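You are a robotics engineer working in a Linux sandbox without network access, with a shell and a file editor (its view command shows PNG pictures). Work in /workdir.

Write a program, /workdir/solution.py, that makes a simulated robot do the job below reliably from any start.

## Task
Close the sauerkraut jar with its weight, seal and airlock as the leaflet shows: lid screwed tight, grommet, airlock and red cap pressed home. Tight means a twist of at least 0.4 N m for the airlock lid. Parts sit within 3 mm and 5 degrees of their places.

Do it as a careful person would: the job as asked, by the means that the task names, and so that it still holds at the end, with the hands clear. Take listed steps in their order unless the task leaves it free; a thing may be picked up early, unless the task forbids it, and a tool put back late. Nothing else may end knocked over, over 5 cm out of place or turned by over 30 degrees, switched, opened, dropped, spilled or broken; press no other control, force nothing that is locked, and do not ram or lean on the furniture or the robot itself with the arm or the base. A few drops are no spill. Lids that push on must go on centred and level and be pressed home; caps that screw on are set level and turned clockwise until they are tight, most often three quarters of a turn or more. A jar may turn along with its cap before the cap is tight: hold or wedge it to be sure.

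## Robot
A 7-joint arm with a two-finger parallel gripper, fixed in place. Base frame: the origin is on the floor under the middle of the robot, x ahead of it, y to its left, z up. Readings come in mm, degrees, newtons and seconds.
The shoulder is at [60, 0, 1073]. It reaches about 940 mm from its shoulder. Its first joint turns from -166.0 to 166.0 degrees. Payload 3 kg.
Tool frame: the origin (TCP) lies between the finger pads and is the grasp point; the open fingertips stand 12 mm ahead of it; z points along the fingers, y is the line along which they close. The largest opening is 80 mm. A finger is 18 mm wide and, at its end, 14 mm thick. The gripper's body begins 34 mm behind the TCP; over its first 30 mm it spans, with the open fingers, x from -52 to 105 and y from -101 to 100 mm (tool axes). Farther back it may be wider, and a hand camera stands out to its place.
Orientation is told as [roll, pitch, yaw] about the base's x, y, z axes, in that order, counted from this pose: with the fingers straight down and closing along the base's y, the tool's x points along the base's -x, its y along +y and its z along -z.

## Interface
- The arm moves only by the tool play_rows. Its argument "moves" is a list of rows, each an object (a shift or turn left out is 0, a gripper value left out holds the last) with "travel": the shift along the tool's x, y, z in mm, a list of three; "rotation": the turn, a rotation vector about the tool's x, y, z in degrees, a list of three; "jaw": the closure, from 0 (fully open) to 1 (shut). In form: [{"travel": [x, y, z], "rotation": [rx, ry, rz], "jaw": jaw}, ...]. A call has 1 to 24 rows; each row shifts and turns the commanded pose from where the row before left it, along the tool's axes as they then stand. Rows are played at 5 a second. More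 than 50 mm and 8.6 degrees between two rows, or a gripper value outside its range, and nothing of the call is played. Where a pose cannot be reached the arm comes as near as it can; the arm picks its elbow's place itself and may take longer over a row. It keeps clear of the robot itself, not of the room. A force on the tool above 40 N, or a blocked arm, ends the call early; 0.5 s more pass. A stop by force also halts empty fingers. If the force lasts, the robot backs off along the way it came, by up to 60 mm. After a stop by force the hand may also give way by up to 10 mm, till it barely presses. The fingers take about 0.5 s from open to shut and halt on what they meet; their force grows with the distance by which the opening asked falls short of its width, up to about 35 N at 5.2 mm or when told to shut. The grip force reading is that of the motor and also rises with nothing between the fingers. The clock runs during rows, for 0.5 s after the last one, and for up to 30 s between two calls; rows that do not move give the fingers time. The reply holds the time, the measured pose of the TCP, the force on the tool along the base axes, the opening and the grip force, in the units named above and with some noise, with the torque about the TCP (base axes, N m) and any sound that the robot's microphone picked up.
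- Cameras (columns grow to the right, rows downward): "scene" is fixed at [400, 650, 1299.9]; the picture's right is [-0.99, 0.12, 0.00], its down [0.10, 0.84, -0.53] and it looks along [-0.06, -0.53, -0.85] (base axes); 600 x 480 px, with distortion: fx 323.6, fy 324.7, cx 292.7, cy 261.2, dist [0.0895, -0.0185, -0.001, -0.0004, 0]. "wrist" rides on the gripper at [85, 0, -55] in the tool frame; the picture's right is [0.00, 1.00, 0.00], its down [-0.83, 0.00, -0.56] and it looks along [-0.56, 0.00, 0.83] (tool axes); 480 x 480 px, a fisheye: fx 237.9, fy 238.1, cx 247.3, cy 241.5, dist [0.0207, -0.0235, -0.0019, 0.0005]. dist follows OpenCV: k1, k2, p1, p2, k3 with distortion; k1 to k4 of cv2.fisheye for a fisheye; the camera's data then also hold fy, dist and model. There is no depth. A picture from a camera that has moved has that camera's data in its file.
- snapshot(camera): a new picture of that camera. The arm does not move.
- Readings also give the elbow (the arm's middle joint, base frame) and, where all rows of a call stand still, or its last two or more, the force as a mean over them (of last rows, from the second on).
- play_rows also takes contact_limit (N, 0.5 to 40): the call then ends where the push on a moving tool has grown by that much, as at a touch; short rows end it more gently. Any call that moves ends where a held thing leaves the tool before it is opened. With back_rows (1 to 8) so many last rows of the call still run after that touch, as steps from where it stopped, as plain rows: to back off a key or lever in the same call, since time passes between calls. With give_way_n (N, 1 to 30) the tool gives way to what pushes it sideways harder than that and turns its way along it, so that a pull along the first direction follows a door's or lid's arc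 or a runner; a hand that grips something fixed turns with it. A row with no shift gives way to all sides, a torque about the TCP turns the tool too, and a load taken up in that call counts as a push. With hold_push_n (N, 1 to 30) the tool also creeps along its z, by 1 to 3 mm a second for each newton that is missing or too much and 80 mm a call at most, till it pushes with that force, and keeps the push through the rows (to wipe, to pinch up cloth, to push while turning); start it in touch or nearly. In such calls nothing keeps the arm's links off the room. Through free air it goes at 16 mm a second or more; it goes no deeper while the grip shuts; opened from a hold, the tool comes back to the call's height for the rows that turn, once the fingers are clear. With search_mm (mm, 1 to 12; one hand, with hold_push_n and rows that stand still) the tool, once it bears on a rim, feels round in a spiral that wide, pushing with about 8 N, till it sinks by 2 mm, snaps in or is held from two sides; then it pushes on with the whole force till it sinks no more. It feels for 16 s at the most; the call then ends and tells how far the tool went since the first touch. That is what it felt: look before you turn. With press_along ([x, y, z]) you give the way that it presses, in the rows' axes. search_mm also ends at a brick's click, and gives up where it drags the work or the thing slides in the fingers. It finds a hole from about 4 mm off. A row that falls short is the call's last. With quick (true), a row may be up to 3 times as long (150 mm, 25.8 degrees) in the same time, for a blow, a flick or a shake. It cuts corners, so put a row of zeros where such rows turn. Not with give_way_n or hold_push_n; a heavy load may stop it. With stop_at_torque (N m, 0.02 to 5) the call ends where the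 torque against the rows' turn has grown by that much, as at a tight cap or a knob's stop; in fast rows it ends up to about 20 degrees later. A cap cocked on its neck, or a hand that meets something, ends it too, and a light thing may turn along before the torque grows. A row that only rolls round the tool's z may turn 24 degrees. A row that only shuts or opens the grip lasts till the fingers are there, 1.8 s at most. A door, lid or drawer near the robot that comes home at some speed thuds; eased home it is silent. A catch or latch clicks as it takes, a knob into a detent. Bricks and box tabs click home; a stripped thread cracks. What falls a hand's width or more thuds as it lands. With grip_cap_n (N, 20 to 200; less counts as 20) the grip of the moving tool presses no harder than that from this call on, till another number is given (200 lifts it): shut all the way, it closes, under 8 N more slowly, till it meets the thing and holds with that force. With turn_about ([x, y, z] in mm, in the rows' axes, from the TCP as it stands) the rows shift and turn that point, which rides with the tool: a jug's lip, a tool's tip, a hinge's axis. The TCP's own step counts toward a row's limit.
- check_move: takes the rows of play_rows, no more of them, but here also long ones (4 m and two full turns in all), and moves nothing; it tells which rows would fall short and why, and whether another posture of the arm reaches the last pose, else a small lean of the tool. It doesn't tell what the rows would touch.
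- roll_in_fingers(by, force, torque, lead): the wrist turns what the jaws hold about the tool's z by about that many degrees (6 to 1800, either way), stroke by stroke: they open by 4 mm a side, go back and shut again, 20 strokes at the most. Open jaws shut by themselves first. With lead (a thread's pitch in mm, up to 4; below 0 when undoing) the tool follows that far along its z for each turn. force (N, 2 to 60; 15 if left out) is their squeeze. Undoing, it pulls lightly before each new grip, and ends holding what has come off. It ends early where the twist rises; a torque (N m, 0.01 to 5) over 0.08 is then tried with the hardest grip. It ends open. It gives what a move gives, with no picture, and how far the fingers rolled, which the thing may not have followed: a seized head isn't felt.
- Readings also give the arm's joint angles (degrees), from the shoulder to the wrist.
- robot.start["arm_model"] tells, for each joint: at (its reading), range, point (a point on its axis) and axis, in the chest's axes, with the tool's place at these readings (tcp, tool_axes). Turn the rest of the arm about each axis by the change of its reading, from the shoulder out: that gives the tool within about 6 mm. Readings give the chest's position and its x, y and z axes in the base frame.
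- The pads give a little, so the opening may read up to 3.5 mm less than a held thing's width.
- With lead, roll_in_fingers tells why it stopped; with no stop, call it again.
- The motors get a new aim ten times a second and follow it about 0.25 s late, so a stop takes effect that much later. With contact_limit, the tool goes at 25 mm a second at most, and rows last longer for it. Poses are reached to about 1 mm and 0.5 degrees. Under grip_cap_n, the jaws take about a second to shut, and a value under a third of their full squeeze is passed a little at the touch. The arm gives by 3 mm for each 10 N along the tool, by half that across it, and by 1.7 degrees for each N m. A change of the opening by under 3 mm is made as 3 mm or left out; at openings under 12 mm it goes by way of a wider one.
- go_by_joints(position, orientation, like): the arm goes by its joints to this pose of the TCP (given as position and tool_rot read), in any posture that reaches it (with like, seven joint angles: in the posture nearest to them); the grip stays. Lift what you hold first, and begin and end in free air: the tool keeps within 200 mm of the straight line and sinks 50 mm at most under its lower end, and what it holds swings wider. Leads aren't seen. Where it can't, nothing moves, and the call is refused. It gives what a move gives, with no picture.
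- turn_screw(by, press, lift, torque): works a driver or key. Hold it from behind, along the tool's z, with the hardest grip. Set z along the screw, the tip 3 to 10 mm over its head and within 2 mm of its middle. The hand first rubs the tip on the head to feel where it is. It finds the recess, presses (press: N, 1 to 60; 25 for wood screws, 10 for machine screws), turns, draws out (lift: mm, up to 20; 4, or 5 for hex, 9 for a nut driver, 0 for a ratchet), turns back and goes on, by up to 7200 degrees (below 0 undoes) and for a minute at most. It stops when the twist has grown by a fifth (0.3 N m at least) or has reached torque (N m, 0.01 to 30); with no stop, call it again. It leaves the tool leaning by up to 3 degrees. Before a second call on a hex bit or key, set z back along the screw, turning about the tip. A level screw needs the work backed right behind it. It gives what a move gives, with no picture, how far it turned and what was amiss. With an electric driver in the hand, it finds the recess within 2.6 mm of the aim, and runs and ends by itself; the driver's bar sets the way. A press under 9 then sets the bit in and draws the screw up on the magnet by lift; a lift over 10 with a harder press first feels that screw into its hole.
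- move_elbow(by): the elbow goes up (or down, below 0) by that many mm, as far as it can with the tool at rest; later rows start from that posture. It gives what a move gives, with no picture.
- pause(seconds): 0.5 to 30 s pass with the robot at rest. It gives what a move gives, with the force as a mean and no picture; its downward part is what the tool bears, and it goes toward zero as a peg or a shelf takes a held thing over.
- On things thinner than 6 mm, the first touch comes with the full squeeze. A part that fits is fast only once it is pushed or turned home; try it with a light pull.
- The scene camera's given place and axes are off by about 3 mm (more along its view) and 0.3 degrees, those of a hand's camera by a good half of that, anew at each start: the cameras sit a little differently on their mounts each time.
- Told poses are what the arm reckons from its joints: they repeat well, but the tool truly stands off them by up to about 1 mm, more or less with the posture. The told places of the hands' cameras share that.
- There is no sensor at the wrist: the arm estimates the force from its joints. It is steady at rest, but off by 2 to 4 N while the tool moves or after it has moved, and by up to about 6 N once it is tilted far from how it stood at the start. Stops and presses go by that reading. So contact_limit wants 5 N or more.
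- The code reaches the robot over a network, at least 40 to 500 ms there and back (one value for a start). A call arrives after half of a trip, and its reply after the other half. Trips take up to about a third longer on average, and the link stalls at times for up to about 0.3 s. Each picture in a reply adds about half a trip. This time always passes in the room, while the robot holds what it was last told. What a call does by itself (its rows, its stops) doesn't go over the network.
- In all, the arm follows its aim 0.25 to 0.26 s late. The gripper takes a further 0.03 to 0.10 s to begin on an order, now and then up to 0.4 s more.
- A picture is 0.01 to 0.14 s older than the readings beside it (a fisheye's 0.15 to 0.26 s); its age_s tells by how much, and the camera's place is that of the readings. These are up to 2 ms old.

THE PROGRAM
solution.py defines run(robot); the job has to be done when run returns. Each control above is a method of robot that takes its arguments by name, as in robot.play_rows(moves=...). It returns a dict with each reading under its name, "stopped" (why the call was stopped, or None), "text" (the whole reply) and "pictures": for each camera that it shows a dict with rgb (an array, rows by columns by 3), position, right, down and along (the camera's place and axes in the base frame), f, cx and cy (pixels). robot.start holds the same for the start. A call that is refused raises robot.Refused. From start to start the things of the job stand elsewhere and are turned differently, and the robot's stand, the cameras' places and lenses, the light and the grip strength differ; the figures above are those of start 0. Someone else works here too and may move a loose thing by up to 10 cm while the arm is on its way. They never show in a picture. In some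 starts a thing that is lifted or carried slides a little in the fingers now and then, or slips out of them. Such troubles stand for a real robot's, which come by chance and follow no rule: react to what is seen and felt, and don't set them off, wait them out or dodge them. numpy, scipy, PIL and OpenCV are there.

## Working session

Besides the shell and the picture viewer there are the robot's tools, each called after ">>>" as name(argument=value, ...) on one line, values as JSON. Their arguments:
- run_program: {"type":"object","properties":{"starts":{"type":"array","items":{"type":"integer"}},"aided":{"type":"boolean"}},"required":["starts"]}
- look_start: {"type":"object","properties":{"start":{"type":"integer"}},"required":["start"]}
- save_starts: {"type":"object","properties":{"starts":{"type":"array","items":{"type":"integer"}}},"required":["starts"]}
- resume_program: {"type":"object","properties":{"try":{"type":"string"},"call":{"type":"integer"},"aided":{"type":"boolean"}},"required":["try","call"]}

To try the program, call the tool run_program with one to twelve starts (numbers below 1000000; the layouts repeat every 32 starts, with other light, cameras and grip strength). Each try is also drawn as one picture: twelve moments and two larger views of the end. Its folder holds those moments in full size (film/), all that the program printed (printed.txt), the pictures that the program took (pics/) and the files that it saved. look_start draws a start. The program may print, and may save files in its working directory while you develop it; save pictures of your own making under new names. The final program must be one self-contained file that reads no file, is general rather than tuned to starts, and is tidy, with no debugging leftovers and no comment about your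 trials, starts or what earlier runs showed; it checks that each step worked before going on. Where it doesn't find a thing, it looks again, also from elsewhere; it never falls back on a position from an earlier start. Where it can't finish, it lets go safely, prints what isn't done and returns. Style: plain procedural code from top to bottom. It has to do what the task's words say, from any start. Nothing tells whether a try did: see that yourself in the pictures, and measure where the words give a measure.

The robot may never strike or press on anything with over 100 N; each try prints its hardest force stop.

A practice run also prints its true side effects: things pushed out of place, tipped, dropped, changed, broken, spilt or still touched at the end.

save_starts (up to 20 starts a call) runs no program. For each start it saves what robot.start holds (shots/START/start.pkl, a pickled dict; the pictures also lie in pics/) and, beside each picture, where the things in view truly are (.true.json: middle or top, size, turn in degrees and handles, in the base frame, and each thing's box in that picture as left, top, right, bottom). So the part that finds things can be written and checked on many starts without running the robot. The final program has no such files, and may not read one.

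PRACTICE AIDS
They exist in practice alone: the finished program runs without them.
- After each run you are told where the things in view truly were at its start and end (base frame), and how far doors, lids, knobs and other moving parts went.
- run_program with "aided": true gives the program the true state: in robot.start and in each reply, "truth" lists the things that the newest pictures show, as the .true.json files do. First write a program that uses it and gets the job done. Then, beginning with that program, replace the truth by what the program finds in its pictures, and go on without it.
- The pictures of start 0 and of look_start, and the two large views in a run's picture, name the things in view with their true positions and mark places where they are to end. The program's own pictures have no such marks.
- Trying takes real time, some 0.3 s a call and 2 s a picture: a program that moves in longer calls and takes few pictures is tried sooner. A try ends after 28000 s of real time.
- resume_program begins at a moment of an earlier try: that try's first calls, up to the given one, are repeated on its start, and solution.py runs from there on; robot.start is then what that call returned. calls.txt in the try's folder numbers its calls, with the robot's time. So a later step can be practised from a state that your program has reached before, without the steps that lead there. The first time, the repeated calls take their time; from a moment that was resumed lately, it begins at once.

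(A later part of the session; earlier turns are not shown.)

```bash
cd /workdir; cat p3_vision.py
```

```text
# ---------------------------------------------------------------- pictures

# How each thing looks, as (tone, value where the likeness is 0, value where it is 1).
BLUE = [("tint", 0.06, 0.22), ("red", 0.1, -0.2)]
COLOURS = {
    "cloth": [("red", 0.07, 0.11), ("red", 0.6, 0.5), ("tint", -0.08, -0.05), ("tint", 0.1, 0.07), ("shade", -1, -0.8)],
    "kraut": [("tint", -0.03, -0.12), ("red", 0.3, 0.2), ("red", -0.3, -0.2)],
    "wood": [("tint", -0.15, -0.25), ("red", 0.15, 0.25), ("red", 0.65, 0.55)],
    "jar": [("red", 0.3, -0.1)],
    "weight": [("red", -0.03, -0.18), ("tint", 0.06, 0.02), ("tint", -0.25, -0.15)],
    "seal": [("red", 0.35, 0.55), ("tint", -0.1, -0.35)],
    "lid": BLUE,
    "grommet": [("shade", -0.5, -1.3), ("red", -0.35, -0.2), ("red", 0.7, 0.5)],
    "body": [("tint", 0.01, 0.06), ("tint", 0.2, 0.14), ("red", 0.2, 0.05)],
    "float": BLUE,
    "float's top": BLUE,
    "cap": [("red", 0.45, 0.85), ("tint", -0.2, 0)],
}
OUTLINES = {**SHAPES, "lid": SHAPES["lid"][1:], "float's top": [(11, 49, 50, 0)], "jar": [(41, RIM - 1, RIM, 0)]}


def blur(image, width):
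    return cv2.GaussianBlur(image.astype(np.float32), (0, 0), width)


def snapshot():
    act("pause", seconds=0.5)
    picture = now.robot.snapshot(camera="wrist")["pictures"]["wrist"]
    red, green, blue = np.moveaxis(np.log(blur(picture["rgb"], 0.7) + 6), -1, 0)
    view = SimpleNamespace(picture=picture, tool=tool_pose(), opening=now.reply["opening"], stack_top=stack_top(),
                           red=red - green, blue=blue - green, light=red, likeness={})
    aim(view)
    return view


def aim(view):
    """Set a view's place and axes from the tool's pose and the camera's mount."""
    told = np.array([view.picture[key] for key in ("right", "down", "along")]).T
    view.eye = view.tool[0] + view.tool[1] @ camera.mount + told @ camera.error[:3]
    view.axes = told @ Rotation.from_rotvec(camera.error[3:], degrees=True).as_matrix()


def pixels(view, points):
    picture = view.picture
    x, y, z = np.moveaxis(((points - view.eye) @ view.axes).astype(np.float32), -1, 0)
    aside = np.hypot(x, y) + 1e-6
    angle = np.minimum(np.arctan2(aside, z), 1.5)
    scale = angle * np.polyval([*picture["dist"][::-1], 1], angle ** 2) / aside
    return np.dstack([picture["cx"] + picture["f"] * scale * x, picture["cy"] + picture["fy"] * scale * y])


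def sample(view, image, points):
    """An image's values where these rows of points show in the fisheye picture."""
    return cv2.remap(image, pixels(view, points).astype(np.float32), None, cv2.INTER_LINEAR)


def in_sight(view, points):
    """Whether points are in the picture and hidden neither by the hand nor by the jar."""
    place, axes = view.tool
    eye, ray = (view.eye - place) @ axes, unit(points - view.eye)
    right, down, along = np.moveaxis(ray @ view.axes, -1, 0)
    x, y, z = np.moveaxis(ray @ axes, -1, 0)
    seen = (along > 0.5) & (abs(right) < 0.82) & (abs(down) < 0.82) & (z > -0.41 * x)
    for face in (-10, 0, 10):
        far = (face - eye[0]) / np.minimum(x, -1e-3)
        ahead, out = eye[2] + far * z, abs(eye[1] + far * y) - view.opening / 2
        seen &= (ahead > 14) | (out < -2) | (out > 25 - 0.55 * ahead)
    if room.jar is not None:
        seen &= (points[..., 2] > TABLE + 100) | ~behind_jar(view.eye, points, view.stack_top)
    return seen


def behind_jar(eye, points, top):
    return hits(eye - room.jar, points - room.jar, [(54, 45, 150, 0), (48, 150, RIM + 8, 0), (26, RIM, top + 3, 0)])


def balance(views):
    """Find the colour of the cloth's cream squares, against which all tones are measured."""
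    window, samples = np.ones((21, 21), np.uint8), []
    for view in views:
        low, high = cv2.erode(view.red, window), cv2.dilate(view.red, window)
        chequered = cv2.erode(np.uint8((high - low > 0.2) & (high - low < 0.65) & (view.light > 4)), window)
        cream = (chequered > 0) & (view.red < low + 0.2 * (high - low))
        samples.append(np.column_stack([view.red[cream], view.blue[cream], view.light[cream]]))
    camera.cream = np.median(np.vstack(samples), axis=0)


def likeness(view, name):
    """How much each pixel looks like this thing. Tint and shade are the same on all squares of the cloth."""
    if name not in view.likeness:
        red = view.red - camera.cream[0]
        tint, shade = view.blue - camera.cream[1] + 0.1 * red, view.light + 0.42 * red
        cloth = (abs(red - 0.3) < 0.15) & (abs(tint) < 0.05) & (view.light > 4)
        shade = shade - (np.median(shade[cloth]) if cloth.sum() > 2000 else camera.cream[2])
        tones = {"red": red, "tint": tint, "shade": shade}
        ramps = [np.clip((tones[tone] - none) / (full - none), 0, 1) for tone, none, full in COLOURS[name]]
        view.likeness[name] = np.prod(ramps, axis=0).astype(np.float32)
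    return view.likeness[name]


def calibrate(views):
    """Find the error of the camera's mount that makes the cloth's pattern agree between these views."""
    points = map_points(0)[::2, ::2]
    points = points[np.linalg.norm(points - room.jar, axis=-1) < 450][None]
    patterns, valid = [], []
    for view in views:
        red = np.clip(view.red - camera.cream[0], 0, 0.4)
        detail = blur(red, 1.2) - blur(red, 12)
        patterns.append(detail / np.sqrt(blur(detail ** 2, 12) + 1e-4))
        cloth = cv2.erode(cv2.dilate(likeness(view, "cloth"), np.ones((21, 21))), np.ones((31, 31)))
        steep = unit(points - view.eye)[..., 2] < -0.55
        valid.append(steep & in_sight(view, points) & (sample(view, cloth, points) > 0.5))
    valid, spread = np.array(valid), np.array([1.5, 1.5, 2, 0.15, 0.15, 0.15])

    def misfit(scaled):
        camera.error = scaled * spread
        for view in views:
            aim(view)
        values = np.array([sample(view, pattern, points) for view, pattern in zip(views, patterns)])
        return (values - (values * valid).sum(axis=0) / np.maximum(valid.sum(axis=0), 1))[valid]

    scaled = np.zeros(6)
    for _ in range(8):
        slopes = np.array([(misfit(scaled + step) - misfit(scaled - step)) / 0.6 for step in 0.3 * np.eye(6)])
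        errors = misfit(scaled)
        weighted = slopes / (0.8 + 20 * errors ** 2)
        scaled -= np.linalg.solve(weighted @ slopes.T + np.eye(6), weighted @ errors + scaled)
    misfit(scaled)


# ---------------------------------------------------------------- fitting outlines

def hits(eye, points, tubes):
    """Whether the lines from the eye through points meet any of these upright tubes."""
    ray = points - eye
    slope = ray[..., :2] / np.where(abs(ray[..., 2:]) < 1e-6, 1e-6, ray[..., 2:])
    closest = eye[2] - slope @ eye[:2] / ((slope ** 2).sum(axis=-1) + 1e-12)
    hit = np.zeros(points.shape[:-1], bool)
    for outer, low, high, inner in tubes:
        near, bottom, top = (np.linalg.norm(eye[:2] + slope * (height - eye[2]), axis=-1)
                             for height in (np.clip(closest, low, high)[..., None], low, high))
        hit |= (near < outer) & (np.maximum(bottom, top) >= inner)
    return hit


def outline(name, part, eye):
    """Points on a part's outline as seen from the eye, and the outward directions there."""
    axes, tubes = least_turn(UP, part.axis), OUTLINES[name]
    eye = (eye - part.foot) @ axes
    points, tangents = [], []
    for outer, low, high, inner in tubes:
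        for radius in {outer, inner} - {0}:
            around = np.linspace(0, 2 * np.pi, int(24 + radius), endpoint=False)
            ring = np.column_stack([np.cos(around), np.sin(around), 0 * around])
            points += [radius * ring + low * UP, radius * ring + high * UP]
            tangents += [ring[:, [1, 0, 2]] * [-1, 1, 0]] * 2
        heights = np.arange(low + 1, high, 3.0)[:, None] * UP
        for side in (-1, 1):
            around = np.arctan2(eye[1], eye[0]) + side * np.arccos(outer / max(outer, np.hypot(*eye[:2])))
            points.append(heights + [outer * np.cos(around), outer * np.sin(around), 0])
            tangents.append(0 * heights + UP)
    points = np.vstack(points)
    outward = unit(np.cross(points - eye, np.vstack(tangents)))
    points, outward = np.vstack([points, points]), np.vstack([outward, -outward])
    keep = hits(eye, points - 0.3 * outward, tubes) & ~hits(eye, points + 0.3 * outward, tubes)
    return part.foot + points[keep] @ axes.T, outward[keep] @ axes.T


def edges(name, part, view, reach):
    """Where the picture has the part's edge, measured outward from its expected outline, and how plainly."""
    points, outward = outline(name, part, view.eye)
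    pixel = np.linalg.norm(points.mean(axis=0) - view.eye) / view.picture["f"]
    offsets = np.linspace(-1, 1, 29) * (reach + 3.5 * pixel)
    lines = points[:, None] + offsets[:, None] * outward[:, None]
    profile = sample(view, likeness(view, name), lines)
    fall = cv2.GaussianBlur(np.float32(-np.gradient(profile, axis=1)), (0, 0), pixel / np.diff(offsets)[0], sigmaY=0.01)
    best = np.argmax(fall * np.exp(-0.5 * (offsets / offsets[-1]) ** 2), axis=1)
    fall = np.maximum(fall, 0) * (abs(offsets - offsets[best, None]) < 2.5 * pixel + np.diff(offsets)[0])
    strength = fall.sum(axis=1)
    found = fall @ offsets / (strength + 1e-6)
    seen = in_sight(view, points) & in_sight(view, points + (found[:, None] + 2 * pixel) * outward)
    return SimpleNamespace(points=points[seen], outward=outward[seen], found=found[seen], strength=strength[seen],
                           inside=profile[seen, 0], pixel=pixel + 0 * found[seen], share=seen / len(seen))


def fit(name, guess, views, slack, reach=8.0, frame=np.eye(3)):
    """Fit a part's outline to the views; slack is how far it may shift (mm) and tip (degrees) in the frame's axes.

    The result's score is the share of the visible outline that agrees with the pictures,
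    and its fill the share that has the part's colour on its inner side.
    """
    pivot = (OUTLINES[name][0][1] + OUTLINES[name][-1][2]) / 2
    spread = np.array([*slack[:3], *np.radians(slack[3:]), 0.3])
    part, change = guess, np.zeros(7)
    for span in reach * np.array([1, 0.7, 0.4, 0.2, 0.1, 0]):
        found = [edges(name, part, view, span) for view in views]
        points, outward, offset, strength, inside, pixel, share = (
            np.concatenate([getattr(edge, key) for edge in found])
            for key in ("points", "outward", "found", "strength", "inside", "pixel", "share"))
        lever = np.cross(points - part.foot - pivot * part.axis, outward)
        slopes = np.column_stack([outward @ frame, lever @ frame, np.ones(len(points))]) * spread
        step = np.zeros(7)
        for _ in range(4):
            weight = strength ** 2 / (pixel ** 2 + ((offset - slopes @ step) / (0.7 + span / 3)) ** 2) / 2
            step = np.linalg.solve(slopes.T * weight @ slopes + np.eye(7), slopes.T * weight @ offset - change)
        change[:6] += step[:6]
        axis = Rotation.from_rotvec(frame @ (change * spread)[3:6]).apply(guess.axis)
        part = pose(guess.foot + frame @ (change * spread)[:3] + pivot * (guess.axis - axis), axis)
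    blurred = 0.5 * pixel + (0.9 if name in ("weight", "body") else 0.3)
    agree = np.minimum(strength / 0.7, 1) * np.exp(-0.5 * ((offset - slopes @ step) / blurred) ** 2)
    part.fill = np.minimum(2 * inside, 1).sum() / max(len(inside), 1)
    part.score = agree.sum() / max(len(agree), 15) * min(1, share.sum() / 0.3)
    return part


# ---------------------------------------------------------------- finding things

def map_points(height):
    along = (np.arange(MAP_SIZE, dtype=np.float32) + 0.5) * MAP_CELL
    x, y = np.meshgrid(along + MAP_CORNER[0], along + MAP_CORNER[1])
    return np.dstack([x, y, 0 * x + TABLE + height])


def cell_of(points):
    column, row = np.moveaxis(np.clip((points[..., :2] - MAP_CORNER) / MAP_CELL, 0, MAP_SIZE - 1).astype(int), -1, 0)
    return row, column


def disc(radius):
    return cv2.getStructuringElement(cv2.MORPH_ELLIPSE, (2 * round(radius / MAP_CELL) + 1,) * 2)


def largest(mask):
    _, labels, stats, _ = cv2.connectedComponentsWithStats(np.uint8(mask))
    return labels == 1 + np.argmax(np.append(stats[1:, cv2.CC_STAT_AREA], 0))


def bare_cloth(views):
    """The cells of the map in which any of the views shows the cloth."""
    points, bare = map_points(0), np.zeros((MAP_SIZE, MAP_SIZE), bool)
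    for view in views:
        steep = unit(points - view.eye)[..., 2] < -0.45
        cloth = steep & in_sight(view, points) & (sample(view, likeness(view, "cloth"), points) > 0.5)
        cloth = cv2.morphologyEx(np.uint8(cloth), cv2.MORPH_OPEN, np.ones((3, 3)))
        bare |= largest(cv2.morphologyEx(cloth, cv2.MORPH_CLOSE, disc(12)))
    return bare


def from_above(views, names, height):
    """Maps of the likeness to each of these things, averaged over the views that show the cell."""
    points = map_points(height)
    totals, weights = np.zeros((len(names), MAP_SIZE, MAP_SIZE)), 0.02
    for view in views:
        weight = in_sight(view, points) * (400 / np.linalg.norm(points - view.eye, axis=-1)) ** 3
        where = pixels(view, points).astype(np.float32)
        totals += [weight * cv2.remap(likeness(view, name), where, None, cv2.INTER_LINEAR) for name in names]
        weights = weights + weight
    return totals / weights


def peaks(heat, radius, count):
    """The places on the table where a map has its strongest patches of about this radius."""
    heat = blur(heat, 0.7 * radius / MAP_CELL) - blur(heat, 2 * radius / MAP_CELL)
    tops = (heat == cv2.dilate(heat, disc(radius))) & (heat > 0.02)
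    return map_points(0)[tops][np.argsort(-heat[tops])[:count]]


def hull(mask):
    corners = cv2.convexHull(cv2.findNonZero(np.uint8(mask)))
    return cv2.fillConvexPoly(np.zeros(mask.shape, np.uint8), corners, 1)


def find_jar(views):
    """The jar is a tall yellowish column in the largest hole of the cloth, or None."""
    bare = bare_cloth(views)
    if bare.sum() < 5000:
        return None
    column = from_above(views, ["kraut"], 20)[0] * from_above(views, ["kraut"], SEATS["weight"])[0]
    spots = peaks(column * ~bare * cv2.erode(hull(bare), disc(80)), 45, 1)
    return spots[0] if len(spots) else None


def distance_map(mask):
    return MAP_CELL * (cv2.distanceTransform(np.uint8(~mask), cv2.DIST_L2, 5) - 0.8).clip(0, 100)


def back_direction(mask):
    """The way across a long patch of the map that leads away from the jar."""
    if not mask.any():
        return 0 * UP
    centre, (along, across), angle = cv2.minAreaRect(cv2.findNonZero(np.uint8(largest(mask))))
    way = heading(angle + 90 * (along > across))
    return way * np.sign(way[:2] @ (MAP_CORNER + MAP_CELL * np.array(centre) - room.jar[:2]))


def map_room(views):
    """Map what else stands on the cloth: the tall leaflet, which leans back, and the low wooden block."""
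    bare = bare_cloth(views)
    inside = cv2.erode(hull(bare), disc(40)) > 0
    around = map_points(0) - room.jar
    timber, plate = from_above(views, ["wood"], 24)[0], from_above(views, ["kraut"], 8)[0]
    near = np.linalg.norm(around, axis=-1) < 130
    cover = [(plate[near] - 0.5)[(abs(around[near] @ turn(UP, yaw)) < (70, 83, 1)).all(axis=1)].sum()
             for yaw in range(180)]
    room.jar_yaw = float(np.argmax(cover))
    holder = (abs(around @ turn(UP, room.jar_yaw)) < (80, 93, 1)).all(axis=-1)
    wide = cv2.morphologyEx(np.uint8(~bare & ~holder), cv2.MORPH_OPEN, disc(60))
    tall = cv2.morphologyEx(cv2.dilate(wide, disc(26)) * ~bare * inside, cv2.MORPH_OPEN, disc(12)) > 0
    low = cv2.morphologyEx(np.uint8((timber > 0.6) & ~holder & inside), cv2.MORPH_OPEN, np.ones((4, 4))) > 0
    room.cloth = inside & ~tall & (abs(around @ turn(UP, room.jar_yaw)) > 60).any(axis=-1)
    room.maps = [(distance_map(tall), 270, 0.45 * back_direction(tall)), (distance_map(low), 26, 0 * UP)]


def resting_poses(name, spot):
    """The ways in which a part can rest with its bulk over a spot."""
    axes = [turn(UP, yaw) @ turn([0, 1, 0], tilt) @ UP for tilt in TILTS[name]
            for yaw in (range(0, 180 if name in CUPS else 360, 45) if tilt % 180 else [0])]
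    bulk = np.mean(max(OUTLINES[name])[1:3])
    poses = [pose(spot - bulk * axis, axis) for axis in axes]
    for part in poses:
        part.foot[2] += spot[2] - lowest(name, part)
    return poses


def lowest(name, part, way=UP):
    along, aside = way @ part.axis, np.linalg.norm(np.cross(way, part.axis), axis=-1)
    rims = [height * along - radius * aside for radius, *ends, _ in SHAPES[name] for height in ends]
    return way @ part.foot + np.min(rims, axis=0)


def ledges(spot):
    """The heights on which a part near this spot may rest: the cloth, the holder's plate, the block."""
    plate = (abs((spot - room.jar) @ turn(UP, room.jar_yaw)) < (83, 96, 1)).all()
    return [0] + [8] * int(plate) + [24] * int(room.maps[1][0][cell_of(spot)] < 8)


def identify(name, spot, views):
    """The pose near a spot that explains the views best; a plain upright one is preferred."""
    views = [view for view in views if in_sight(view, spot + 15 * UP)]
    views = sorted(views, key=lambda view: np.linalg.norm(view.eye - spot))[:4]
    if not views:
        return None
    guesses = [guess for height in ledges(spot) for guess in resting_poses(name, spot + height * UP)]
    fits = [fit(name, guess, views, (8, 8, 1, 0, 0, 25), 10) for guess in guesses]
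    fits = sorted(fits, key=lambda part: -part.score * part.fill)[:3]
    fits = [fit(name, part, views, (4, 4, 0.3, 0, 0, 10), 5) for part in fits]
    for part in fits:
        part.score = part.score * part.fill + 0.03 * (part.axis[2] > 0.99)
    best = max(fits, key=lambda part: part.score)
    loose = fit(name, best, views, (4, 4, 4, 8, 8, 8), 4)
    loose.score *= loose.fill
    return loose if loose.score > best.score + 0.1 else best


def open_end_as_foot(name, part, views):
    """Tell a cup's ends apart: its hollow lies partly in shade, while its closed end is evenly lit."""
    centre, half, hollow = middle(name, part), length(name) / 2, 0
    ring = SHAPES[name][0][0] * heading(np.arange(0, 360, 15)[:, None]) @ least_turn(UP, part.axis).T
    for view in views:
        facing = unit(view.eye - centre) @ part.axis
        face = centre + np.sign(facing) * half * part.axis + np.linspace(0.15, 0.85, 8)[:, None, None] * ring
        brightness = np.log(sample(view, blur(view.picture["rgb"].max(axis=-1), 0.5), face) + 6)
        brightness = brightness[sample(view, likeness(view, name), face) > 0.5]
        if len(brightness) > 50:
            hollow += facing * (np.ptp(np.percentile(brightness, [10, 90])) - 0.31)
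    return pose(centre + half * part.axis, -part.axis) if hollow > 0 else part


def find_parts(names, views, region=True):
    """The poses of those of the named parts that the views show in a region of the map."""
    found = {}
    for name, heat in zip(names, from_above(views, names, 16)):
        radius = max(tube[0] for tube in OUTLINES[name])
        for spot in peaks(heat * (room.cloth & region), radius, 4):
            part = identify(name, spot, views)
            if part is not None and (name not in found or part.score > found[name].score):
                found[name] = part
            if name in found and found[name].score > 0.7:
                break
    return found
```

```bash
cd /workdir; cat p4_steps.py
```

```text
# ---------------------------------------------------------------- looking around

def jar_bearing():
    return azimuth(room.jar - arm.points[0])


def look_from(bearing, distance, yaw, height=TRAVEL):
    """Take a picture from high up; bearing and distance count from the shoulder."""
    place = arm.points[0] * [1, 1, 0] + distance * heading(bearing) + height * UP
    go_to([(place - back * heading(bearing), tool_axes(bearing + yaw + side), back / 4 + abs(side) / 2)
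           for back in (0, 50, 100) for side in (0, -30, 30)], 80)
    return snapshot()


def sweep_for_jar():
    views = []
    for bearings, distance in (([-30, 10, 50, 90], 480), ([-60, -15, 30, 75, 110], 620)):
        if azimuth(tool_pose()[0]) > 30:
            bearings.reverse()
        views += [look_from(bearing, distance, 0, 1150) for bearing in bearings]
        balance(views)
        room.jar = find_jar(views)
        if room.jar is not None:
            return views
    raise Trouble("the jar is nowhere to be seen")


def circle_jar():
    """Calibrate the camera and measure the jar's place, from four sides."""
    bearing = jar_bearing()
    go_to([(room.jar + (RIM + 120) * UP, tool_axes(bearing), 0)], 80)
    for yaws in ((-90, 0, 90, 180), (180, 90, 0, -90)):
        views = []
        for yaw in yaws:
            travel(room.jar + (RIM + 60) * UP, tool_axes(bearing + yaw))
            views.append(snapshot())
        calibrate(views)
        rim = fit("jar", pose(room.jar), views, (20, 20, 0.5, 0, 0, 0), 25)
        rim = fit("jar", rim, views, (5, 5, 4, 0, 0, 0), 4)
        room.jar = np.array([*rim.foot[:2], TABLE])
        if rim.score > 0.22:
            # The cloth's pattern leaves the scale open; the jar's height settles it.
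            stretch = RIM / (RIM + rim.foot[2] - TABLE) - 1
            camera.error[:3] += stretch * (views[0].eye - room.jar) @ views[0].axes
            return views
    raise Trouble("the jar's rim is not where it should be")


def survey():
    """Find the jar, and map the parts and all else on the table."""
    set_jaws(80)
    come_to_front()
    views = sweep_for_jar() + circle_jar()
    views += [look_from(jar_bearing() + side, 700, 180 - side) for side in (-22, 0, 22)]
    for view in views:
        aim(view)
    map_room(views)
    room.parts = find_parts(list(SHAPES), views)


def look_at(spot, line=0 * UP):
    """Take close pictures of a spot from two sides, if possible along a line."""
    go_overhead()
    set_jaws(80)
    views = []
    for _ in range(2):
        poses = []
        for height, lean, yaw in product((110, 160, 220, 290), (0, 15, -15, 30), range(0, 360, 30)):
            axes = tool_axes(yaw, lean)
            place = spot - height * axes[:, 2]
            eye = place + axes @ camera.mount
            if spot[2] < TABLE + 100 and behind_jar(eye, spot + 20 * unit(room.jar - spot), stack_top()):
                continue
            alike = sum(np.exp(-angle_between(unit(eye - spot), unit(view.eye - spot)) / 30) for view in views)
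            poses.append((place, axes, height / 8 + abs(lean) / 4 + 50 * alike - 40 * abs(unit(eye - spot) @ line)))
        go_to(poses, 80)
        views.append(snapshot())
    return views


def loose_parts():
    return [name for name in SHAPES if name not in room.fitted]


def over_jar(point):
    return np.linalg.norm((point - room.jar)[:2]) < 55 and point[2] > TABLE + 100


def see_on_jar(name):
    """The part's pose if it shows at or near its seat, else None. The jar's place follows what is fixed to it."""
    views = look_at(middle(name, seat(name)))
    shown, tip = ("float's top", 0) if name == "float" else (name, 3)
    part = fit(shown, seat(name), views, (6, 6, 8, 2 * tip, 2 * tip, 0), 12)
    part = fit(shown, part, views, (3, 3, 3, tip, tip, 0), 4)
    if part.score < LEEWAY[name][0]:
        return None
    if name in ("seal", "lid", "grommet", "body") and in_place(name, part):
        room.jar[:2] = fit(name, seat(name), views, (3, 3, 5, 0, 0, 0), 6).foot[:2]
    return part


def see_on_table(name, spot):
    """The part's pose if close pictures show it at or near this spot, else None."""
    for _ in range(3):
        views = look_at(spot)
        found = find_parts(loose_parts(), views, np.linalg.norm(map_points(0) - spot, axis=-1) < 170)
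        room.parts.update({other: part for other, part in found.items()
                           if part.score > 0.6 and np.linalg.norm(middle(other, part) - spot) < 120})
        part = found.get(name)
        if part is None or part.score < (0.2 if name == "weight" else 0.33):
            return None
        shift, spot = np.linalg.norm(middle(name, part) - spot), middle(name, part)
        if shift < 45 and name in CUPS:
            return open_end_as_foot(name, part, views if part.axis[2] > 0.7 else look_at(spot, part.axis))
        if shift < 45:
            return part
    return None


def locate(name):
    """Measure a part from close by. Where it is not as expected, search the table and the top of the jar."""
    for distance, yaw in ((700, 150), (450, 0), (600, -80), (None, None)):
        if name in room.parts:
            spot = middle(name, room.parts.pop(name))
            part = see_on_jar(name) if over_jar(spot) else see_on_table(name, spot)
            if part is not None:
                room.parts[name] = part
                return part
        if distance is not None:
            views = [look_from(jar_bearing() + side, distance, yaw) for side in (-40, -14, 14, 40)]
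            part = find_parts([name], views).get(name)
            room.parts[name] = part if part is not None and part.score > 0.25 else seat(name)
    room.parts.pop(name, None)
    raise Trouble(f"the {name} is nowhere to be seen")


def in_place(name, part):
    _, aside, above, tilt = LEEWAY[name]
    offset = middle(name, part) - middle(name, seat(name))
    return np.linalg.norm(offset[:2]) < aside and -8 < offset[2] < above and angle_between(part.axis, UP) < tilt


# ---------------------------------------------------------------- picking up

def clear_of_table(places, axes, opening, floor):
    """Raise grips until the open fingers clear the floor. Also returns how far the pads then reach below the aim."""
    lift = np.maximum(floor + abs(axes[..., 2, :]) @ [9, opening / 2 + 14, 12] - places[..., 2], 0)
    return places + lift[..., None] * UP, abs(axes[..., 2, :]) @ [9, 0, 12] - lift


def grips(name, part, opening, shifts):
    """Poses for taking a part from which it can also be put on, with costs.

    A lean is the angle between the fingers and the part's axis; a shift moves the pads sideways on the part.
    """
    frame = turn(UP, azimuth(part.axis)) @ turn([0, 1, 0], angle_between(part.axis, UP))
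    most = {"weight": 25, "seal": 40, "lid": 40, "body": 90}.get(name, 60)
    poses = []
    for lean, yaw, shift in product(np.arange(-90, 91, 7.5), range(0, 360, 15), shifts):
        own = tool_axes(yaw, lean)
        axes = frame @ own
        slant, slope = angle_between(axes[:, 2], -UP), abs(axes[2, 1])
        if abs(lean) > most or slant > 50 or slope > 0.3:
            continue
        offset = (GRIPS[name][0] + abs(own[2]) @ [9, 0, 12]) * UP + (37 * own[:, 1] if name == "seal" else 0)
        place = part.foot + frame @ offset + shift * unit(np.cross(UP, axes[:, 1]))
        place, depth = clear_of_table(place, axes, opening, TABLE + 1.5)
        if depth > 4:
            poses.append((place, axes, 0.5 * abs(lean) + 0.01 * slant ** 2 + 40 * slope + 8 * (shift != 0)))
    if not poses:
        return []
    places, axes, costs = columns(poses)
    later = hand_gap(room.jar + (RESTS[name][0] + 3) * UP + (places - part.foot) @ frame, frame.T @ axes,
                     hand_balls(GRIPS[name][1]), obstacles(name, loose=False))
    return [(places[k], axes[k], costs[k] + 20 * np.exp(-later[k] / 5)) for k in np.flatnonzero(later > 0)]


def wrong_tilt(name, uprightness):
    """How far a part is from the way it lies best: the body flat, all others upright."""
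    return abs(np.degrees(np.arccos(np.clip(uprightness, -1, 1))) - 90 * (name == "body"))


def tilt_left(name, part, places, axes):
    """For each grip, how near the hand can bring the part to its best tilt with the part on the table."""
    balls, left = hand_balls(80), []
    for lean in range(-90, 91, 5):
        up = tool_axes(0, lean)[2]
        height = (axes @ up * places).sum(axis=1) - lowest(name, part, axes @ up)
        lacking = (balls[:, 3] - balls[:, :3] @ up).max() - height
        left.append(wrong_tilt(name, axes @ up @ part.axis) + np.maximum(lacking, 0))
    return np.min(left, axis=0)


def bulk_width(name, part):
    """The seal is taken by its wall, unless it has to be turned over: then a finger inside would hook it."""
    return {"weight": 69, "seal": 72 if part.axis[2] < -0.7 else GRIPS["seal"][1]}.get(name, GRIPS[name][1])


def rough_grips(name, part, opening, shifts):
    """Random poses for taking a part by its bulk, only to set it down better."""
    width = bulk_width(name, part)
    spans = [180, 55, 15, max(min(width / 5, 8), 2 * max(shifts))]
    yaw, lean, roll, shift = dice.uniform(-1, 1, (4, 20000, 1)) * np.reshape(spans, (4, 1, 1))
    axes = tool_axes(yaw, lean) @ turn([1, 0, 0], roll)
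    across, along = axes[:, :, 1], axes[:, :, 2]
    bulk = part.foot + np.mean(max(OUTLINES[name])[1:3]) * part.axis
    places = bulk + 37 * (width < 10) * across + shift * np.cross(UP, across)
    places, depth = clear_of_table(places, axes, opening, TABLE + (4.5 if width > 70 else 1.5))
    too_deep = np.maximum((along * places).sum(axis=1) - lowest(name, part, along) - 30, 0)
    places -= too_deep[:, None] * along
    askew = abs(across @ part.axis) * (0.2 if name == "grommet" else 1)
    costs = 3 * np.maximum(tilt_left(name, part, places, axes), 10) + 0.3 * angle_between(along, -part.axis)
    costs += 3 * too_deep + 8 * np.maximum(6 - depth, 0) + 100 * askew + 2 * abs(roll[:, 0]) + 1.5 * abs(shift[:, 0])
    return [(places[k], axes[k], costs[k]) for k in np.flatnonzero(askew < 0.2)]


def ways_to_grip(name, part, kind):
    """Routes to a kind of grip on the part, each with the opening that it allows; the best first."""
    width = bulk_width(name, part) if kind is rough_grips else GRIPS[name][1]
    shift, found = 14 if name == "body" else 4, []
    for opening, shifts, extra in ((min(width + 18, 80), [0], 0), (width + 7, [0, -shift, shift], 15)):
        for route in plan(kind(name, part, opening, shifts), hand_balls(opening), obstacles(name), 45):
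            route.opening, route.width, route.cost = opening, width, route.cost + extra
            found.append(route)
        if found and found[0].gap > 6:
            break
    return sorted(found, key=lambda route: route.cost)


def slides(name, part):
    """Shifts over the cloth, with costs, that would give the hand more room to grip a part."""
    solids, opening = obstacles(name), GRIPS[name][1] + 18
    takes = grips(name, part, opening, [0])
    if not takes:
        opening = min(bulk_width(name, part) + 18, 80)
        takes = sorted(rough_grips(name, part, opening, [0]), key=lambda take: take[2])[:200]
    if not takes or over_jar(middle(name, part)):
        return []
    places, axes, _ = columns(takes)
    core = np.array([[*(part.foot + end * part.axis), radius] for radius, *ends, _ in SHAPES[name] for end in ends])
    rolling = 30 * (name in ("body", "float") and part.axis[2] < 0.5)
    found = []
    for side, far in product(range(0, 360, 15), (25, 50, 80, 120, 160)):
        path = np.linspace(0, far, 9)[:, None] * heading(azimuth(part.axis) + side)
        beside = (gaps(core[:, :3] + path[:, None], solids, -np.inf) - core[:, 3]).min(axis=1)
        if beside.min() > min(beside[0], 0) - 3 and room.cloth[cell_of(middle(name, part) + path[-1])]:
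            there = np.minimum(hand_gap(places + path[-1], axes, hand_balls(opening), solids),
                               wrist_gap(places + path[-1], axes, solids))
            cramped = max(25 - np.sort(there)[-4:].mean(), 0)
            found.append((path[-1], far / 8 + 2.5 * cramped + rolling * abs(heading(side)[1])))
    return found


def touches(name, part, ways, opening):
    """Random poses from which a finger can move a part these ways: behind it, or on top of a flat one."""
    count, centre = len(ways), middle(name, part)
    axes = tool_axes(dice.uniform(0, 360, (count, 1)), dice.uniform(-45, 45, (count, 1)))
    finger = abs(np.einsum("ni,nij->nj", ways, axes)) @ [9, 7 if opening else 14, 0]
    tips = centre + (lowest(name, part, ways) - ways @ centre - finger - 8)[:, None] * ways
    tips[:, 2] = dice.uniform(lowest(name, part) + 3, centre[2] + 1, count).clip(max=lowest(name, part) + 12)
    radius, _, top, _ = dice.choice(SHAPES[name], count).T
    spokes = (radius - 8)[:, None] * dice.permutation(ways)
    # A finger near the leading edge would tip the part up.
    steady = (spokes * ways).sum(axis=1) + top < SHAPES[name][0][0]
    drags = steady & (radius >= 20) & (part.axis[2] > 0.95) & (dice.random(count) < 0.6)
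    tops = part.foot + (top + 3)[:, None] * UP + spokes
    tips = np.where(drags[:, None], tops, tips) + 9 * abs(axes[:, 2, :1]) * UP
    side = dice.choice([-1, 1], (count, 1)) * (opening / 2 + 7 if opening else 0)
    return tips - 12 * axes[:, :, 2] + side * axes[:, :, 1], axes, drags


def ways_to_shove(name, part):
    """Routes to the part, each with a stroke that then slides it to a roomier place; the best first."""
    solids, found, options = obstacles(name), [], slides(name, part)
    for opening in (0, 80) if options else ():
        shifts, costs = columns([options[k] for k in dice.integers(len(options), size=12000)])
        places, axes, drags = touches(name, part, unit(shifts), opening)
        balls = hand_balls(opening)
        least = np.min([hand_gap(places + share * shifts, axes, balls, solids) for share in (0, 0.5, 1)], axis=0)
        costs += 25 * drags + opening / 8 + 60 * (1 + axes[:, 2, 2]) + tightness(least)
        free = np.flatnonzero(least > 0)
        routes = plan([(places[k], axes[k], costs[k]) for k in free], balls, obstacles(), 45, most=200)
        for route in routes:
            route.shift, route.drags, route.opening = shifts[free[route.choice]], drags[free[route.choice]], opening
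        if routes:
            joints, ends, axes = columns([(route.joints, route.place + route.shift, route.axes) for route in routes])
            found += [route for route, gap in zip(routes, follow(joints, ends, axes, balls, solids, 10)[1]) if gap > 0]
    return sorted(found, key=lambda route: route.cost)


def approach(name, route):
    move(route.place, route.axes, step=5, contact_limit=7)
    if np.linalg.norm(tool_pose()[0] - route.place) > 4:
        travel(route.hover, step=10)
        raise Trouble(f"the fingers met something on their way to the {name}")


def shove(name, part):
    """Slide a part that cannot be gripped where it lies."""
    route = take_route(ways_to_shove(name, part))
    set_jaws(route.opening)
    approach(name, route)
    if route.drags:
        rise(-7, step=2, contact_limit=6)
        move(tool_pose()[0] + route.shift, step=5, hold_push_n=6, press_along=(-route.axes[2]).tolist())
    else:
        move(route.place + route.shift + 8 * unit(route.shift), step=5, contact_limit=10)
    room.parts[name] = pose(part.foot + (tool_pose()[0] - route.place) * [1, 1, 0], part.axis)
    if not route.drags:
        move(tool_pose()[0] - 5 * unit(route.shift), step=5)
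    travel(tool_pose()[0] + route.hover - route.place, step=5, contact_limit=8)


def in_room(held):
    place, axes = tool_pose()
    return pose(place + axes @ held.foot, axes @ held.axis)


def in_hand(part):
    place, axes = tool_pose()
    return pose((part.foot - place) @ axes, part.axis @ axes)


def holding():
    return now.held is not None and now.reply["opening"] > 0.6


def carry(name, goal, axes=None, **options):
    travel(goal, axes, **options)
    if not holding():
        raise Trouble(f"the {name} slipped out of the fingers")


def see_held(name, guess):
    """How a picture shows the part in the fingers, or None. The body is too clear to show there."""
    if name == "body":
        return None
    slack = (3, 1, 4, 5, 5, 0) if name == "seal" else (1.2, 0, 5, 0, 3, 0)
    seen = fit(name, in_room(guess), [snapshot()], slack, 9, tool_pose()[1])
    return in_hand(seen) if seen.score > 0.4 else None


def watch_for_slide(name):
    """Compare the held part with how it should look, and allow for any slide."""
    gripped, before = now.gripped
    seen = see_held(name, gripped)
    if seen is None or before is None:
        return
    slide, tip = middle(name, seen) - middle(name, before), least_turn(before.axis, seen.axis)
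    if name == "seal" or np.linalg.norm(slide) > 2 or angle_between(before.axis, seen.axis) > 3:
        axis = tip @ gripped.axis
        now.held = pose(middle(name, gripped) + slide - length(name) / 2 * axis, axis)


def pick(name, part, routes):
    route = take_route(routes)
    set_jaws(route.opening)
    seen = fit(name, part, [snapshot()], (2, 2, 0.3, 0, 0, 3))
    if seen.score < 0.25 or np.linalg.norm(middle(name, seen) - middle(name, part)) > 4:
        raise Trouble(f"the {name} has moved")
    approach(name, route)
    squash = {"grommet": 13, "seal": 0.87 * route.width}.get(name, 4)
    if not -squash < set_jaws(0) - route.width < 3:
        set_jaws(route.opening)
        travel(route.hover, step=10)
        raise Trouble(f"the fingers missed the {name}")
    now.held = in_hand(part)
    if name != "seal":
        axis = unit(now.held.axis * [1, 0, 1])
        now.held = pose((middle(name, now.held) - length(name) / 2 * axis) * [1, 0, 1], axis)
    now.gripped = now.held, now.held if name == "seal" else see_held(name, now.held)
    carry(name, route.hover, step=8)


def let_go(name, opening, way_out):
    set_jaws(opening)
    room.parts[name], now.held = in_room(now.held), None
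    travel(tool_pose()[0] + way_out, step=10)


def put_down(name):
    """Set the held part on a free patch of the table, as nearly upright as the hand allows; the body is laid flat."""
    spots = map_points(0)[::8, ::8][cv2.erode(np.uint8(room.cloth), disc(60))[::8, ::8] > 0]
    costs = abs(np.linalg.norm(spots[:, :2], axis=1) - 620) / 8 + np.linalg.norm(spots - room.jar, axis=1) / 20
    costs += 200 * np.exp(-gaps(spots, obstacles(name), floor=-np.inf) / 50)
    poses = []
    for yaw, lean in product(range(0, 360, 30), range(-90, 91, 5)):
        axes = tool_axes(yaw, lean)
        part = pose(axes @ now.held.foot, axes @ now.held.axis)
        place = -middle(name, part) * [1, 1, 0] - lowest(name, part) * UP
        poses += [(spots[k] + place + drop * UP, axes, costs[k] + 5 * wrong_tilt(name, part.axis[2]) + 5 * drop)
                  for k in np.argsort(costs)[:8] for drop in (3, 7, 12)]
    route = go_to(poses, 80, 75, name, "slanted")
    carry(name, route.place + 3 * UP, step=10)
    rise(-6, step=2, contact_limit=6)
    let_go(name, 30 if now.reply["opening"] < 10 else 80, route.hover - route.place)


# ---------------------------------------------------------------- putting on

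def tool_for(height, axes):
    """The tool's pose, near these axes, that holds the part upright over the jar with its foot at this height."""
    axes = least_turn(axes @ now.held.axis, UP) @ axes
    return room.jar + height * UP - axes @ now.held.foot, axes


def push(force, **options):
    """Press straight down with this force."""
    act("play_rows", moves=[{}] * 8, hold_push_n=force, press_along=(-tool_pose()[1][2]).tolist(), **options)


def held_height():
    return in_room(now.held).foot[2] - TABLE


def put_on(name):
    """Bring the held part over the jar, lower it into its opening and let go."""
    rest, slack, rim = RESTS[name]
    go_overhead()
    upright = tool_for(0, tool_pose()[1])[1]
    poses = [(*tool_for(rest + 3, turn(UP, yaw) @ upright), 0) for yaw in range(0, 360, 15)]
    go_to(poses, now.reply["opening"], rim + 25 - rest, name)
    watch_for_slide(name)
    for height in (rim + 14, rim + 9):
        carry(name, *tool_for(height, tool_pose()[1]), step=10)
    act("pause", seconds=0.5)
    move(*tool_for(rest - 6, tool_pose()[1]), step=2, contact_limit=6)
    if holding() and held_height() > rest + slack:
        push(28 if name == "grommet" else 8, search_mm=5)
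        if name != "grommet":
            rise(min(0, rest - 6 - held_height()), step=2, contact_limit=6)
    if not holding():
        raise Trouble(f"the {name} slipped out of the fingers")
    if abs(held_height() - rest) > slack and not snapped(name):
        raise Trouble(f"the {name} did not go in")
    let_go(name, GRIPS[name][1] + {"weight": 6, "seal": 10}.get(name, 15), 30 * UP)


def snapped(name):
    return name in PUSH_FITS and now.snaps > PUSH_FITS.index(name)


def press_home(name):
    """Press on a push fit with the fingertips until it and all below it have snapped."""
    opening = 18 if name == "body" else 0
    home = room.jar + (SEATS[name] + length(name) + 12) * UP
    route = go_to([(home + 3 * UP, tool_axes(yaw), 0) for yaw in range(0, 360, 30)], opening, 20, name)
    set_jaws(opening)
    for aside, extra in (((0, 0), 0), ((1, -1), 2), ((-1, 1), 3), ((-1, -1), 3)):
        travel(home + [*aside, 12], route.axes, step=10)
        rise(-16, step=2, contact_limit=6)
        for force in (12, 18, 24, 30):
            if not snapped(name):
                push(force, give_way_n=1)
        for _ in range(extra):
            if not snapped(name):
                rise(-1.2)
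        height = tool_pose()[0][2] - home[2]
        push(2, give_way_n=1)
        rise(10, step=3)
        if snapped(name):
            return
    if abs(height) > 2:
        raise Trouble(f"the {name} does not go home")
    print(f"The {name} is down on its seat, but no snap was heard")
    now.snaps = PUSH_FITS.index(name) + 1


def walk_float(part):
    """With a fingertip on the float's top, swivel it toward the middle about one edge of its foot."""
    inward = unit((room.jar - part.foot) * [1, 1, 0])
    top = room.jar + (SEATS["float"] + length("float") + 12) * UP - 2 * inward
    poses = [(top + 12 * UP - 15 * axes[:, 1], axes, 0) for axes in map(tool_axes, range(0, 360, 30))]
    route = go_to(poses, 16, 10, "float")
    set_jaws(16)
    travel(route.place, route.axes)
    rise(-16, step=2, contact_limit=5)
    if abs(tool_pose()[0][2] - top[2]) < 3:
        edge = np.cross(UP, inward) @ route.axes
        push(5)
        act("play_rows", moves=[{"travel": edge.tolist()}] + [{"rotation": [0, 0, -2.5]}] * 8,
            hold_push_n=5, turn_about=(9 * edge + [0, 15, 0]).tolist())
    rise(17, step=3)


def centre_float(part):
    """The float drops the last bit and may bounce aside."""
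    for _ in range(6):
        if part is None or np.linalg.norm((part.foot - room.jar)[:2]) < 1.3:
            break
        walk_float(part)
        part = see_on_jar("float")
    return part


def twist():
    return -now.reply["torque"][2]


def turn_lid():
    """One clockwise stroke. Returns the greatest twist that the lid has taken."""
    free, most = twist(), 0
    set_jaws(0)
    if abs(now.reply["opening"] - GRIPS["lid"][1]) > 4:
        raise Trouble("the fingers missed the lid")
    rows = int(min(now.reply["joints allow a turn about the tool's z of"][0] - 30, 240) // 10)
    if act("play_rows", moves=[{"rotation": [0, 0, 10]}] * rows, hold_push_n=5, stop_at_torque=0.3)["stopped"]:
        for _ in range(16):
            act("play_rows", moves=[{"rotation": [0, 0, 1.5 if most < 0.55 else 1.0]}])
            most = max(most, abs(twist() - free))
            if most > 0.8:
                break
    return most


def screw_lid(lid):
    """Turn the lid, stroke by stroke, until it is tight."""
    opening, height = GRIPS["lid"][1] + 16, lid.foot[2] + GRIPS["lid"][0] + 12
    yaws = [jar_bearing() + yaw for yaw in (180, 150, 120)]
    go_to([(room.jar + (height - TABLE) * UP, tool_axes(yaw), 5 * k) for k, yaw in enumerate(yaws)], opening, 30, "lid")
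    set_jaws(opening)
    firm = 0
    for _ in range(8):
        move(np.array([*room.jar[:2], height]), tool_axes(azimuth(-tool_pose()[1][:, 0])), step=5, contact_limit=7)
        most = turn_lid()
        height = tool_pose()[0][2]
        set_jaws(opening)
        travel(tool_pose()[0] + 25 * UP, step=10)
        firm += most > 0.6
        if most > 0.8 or firm > 1:
            print(f"lid: tight at {most:.2f} N m")
            return
        back = -now.reply["joints allow a turn about the tool's z of"][1] - 25
        act("play_rows", moves=[{"rotation": [0, 0, -20]}] * int(np.clip(back // 20, 1, 13)))
    raise Trouble("the lid does not get tight")


# ---------------------------------------------------------------- the job

def fasten(name, part):
    """Screw or press a part home, and see that it has come down to its seat."""
    if name == "lid":
        screw_lid(part)
    elif not snapped(name):
        press_home(name)
    part = see_on_jar(name)
    if part is not None and part.foot[2] > seat(name).foot[2] + 5:
        raise Trouble(f"the {name} stands too high")
    return part


def report(name, part):
    if part is None:
        print(f"{name}: put on, but not made out afterwards")
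    else:
        offset = np.linalg.norm(middle(name, part) - middle(name, seat(name)))
        print(f"{name}: seen {offset:.1f} mm from its place")


def back_off(name):
    """After trouble, empty the hand safely and draw it back."""
    try:
        if holding():
            put_down(name)
        elif now.held is not None:
            lost = middle(name, in_room(now.held))
            room.parts[name] = seat(name) if over_jar(lost) else pose([*lost[:2], TABLE])
            now.held = None
            set_jaws(GRIPS[name][1] + 6)
        go_overhead()
    except (Trouble, now.robot.Refused) as trouble:
        print(f"While backing off: {trouble}")


def assemble(name):
    """Look, act and look again until the part is on the jar and fast. Returns whether it is."""
    misses = 0
    for _ in range(12):
        try:
            if holding():
                put_on(name)
            part = seat(name) if snapped(name) else locate(name)
            if in_place(name, part):
                if name == "lid" or name in PUSH_FITS:
                    part = fasten(name, part)
                elif name == "float":
                    part = centre_float(part)
                report(name, part)
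                return True
            go_overhead()
            misses += 1
            for kind, finish in [(grips, put_on), (rough_grips, put_down)][max((misses - 1) % 4 - 1, 0):]:
                routes = ways_to_grip(name, part, kind)
                if routes:
                    pick(name, part, routes)
                    misses = 0
                    finish(name)
                    break
            else:
                shove(name, part)
        except (Trouble, now.robot.Refused) as trouble:
            print(f"Trouble with the {name}: {trouble}")
            back_off(name)
    return False


def run(robot):
    now.robot, now.reply = robot, robot.start
    learn_arm(robot.start)
    place, axes = tool_pose()
    camera.mount = (robot.start["pictures"]["wrist"]["position"] - place) @ axes
    try:
        survey()
        for name in SHAPES:
            if not assemble(name):
                break
            room.fitted.append(name)
            room.parts.pop(name, None)
        go_overhead()
    except (Trouble, robot.Refused) as trouble:
        print(f"Stopped: {trouble}")
    print(f"Not done: {', '.join(loose_parts())}" if loose_parts() else "The jar is closed")
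```

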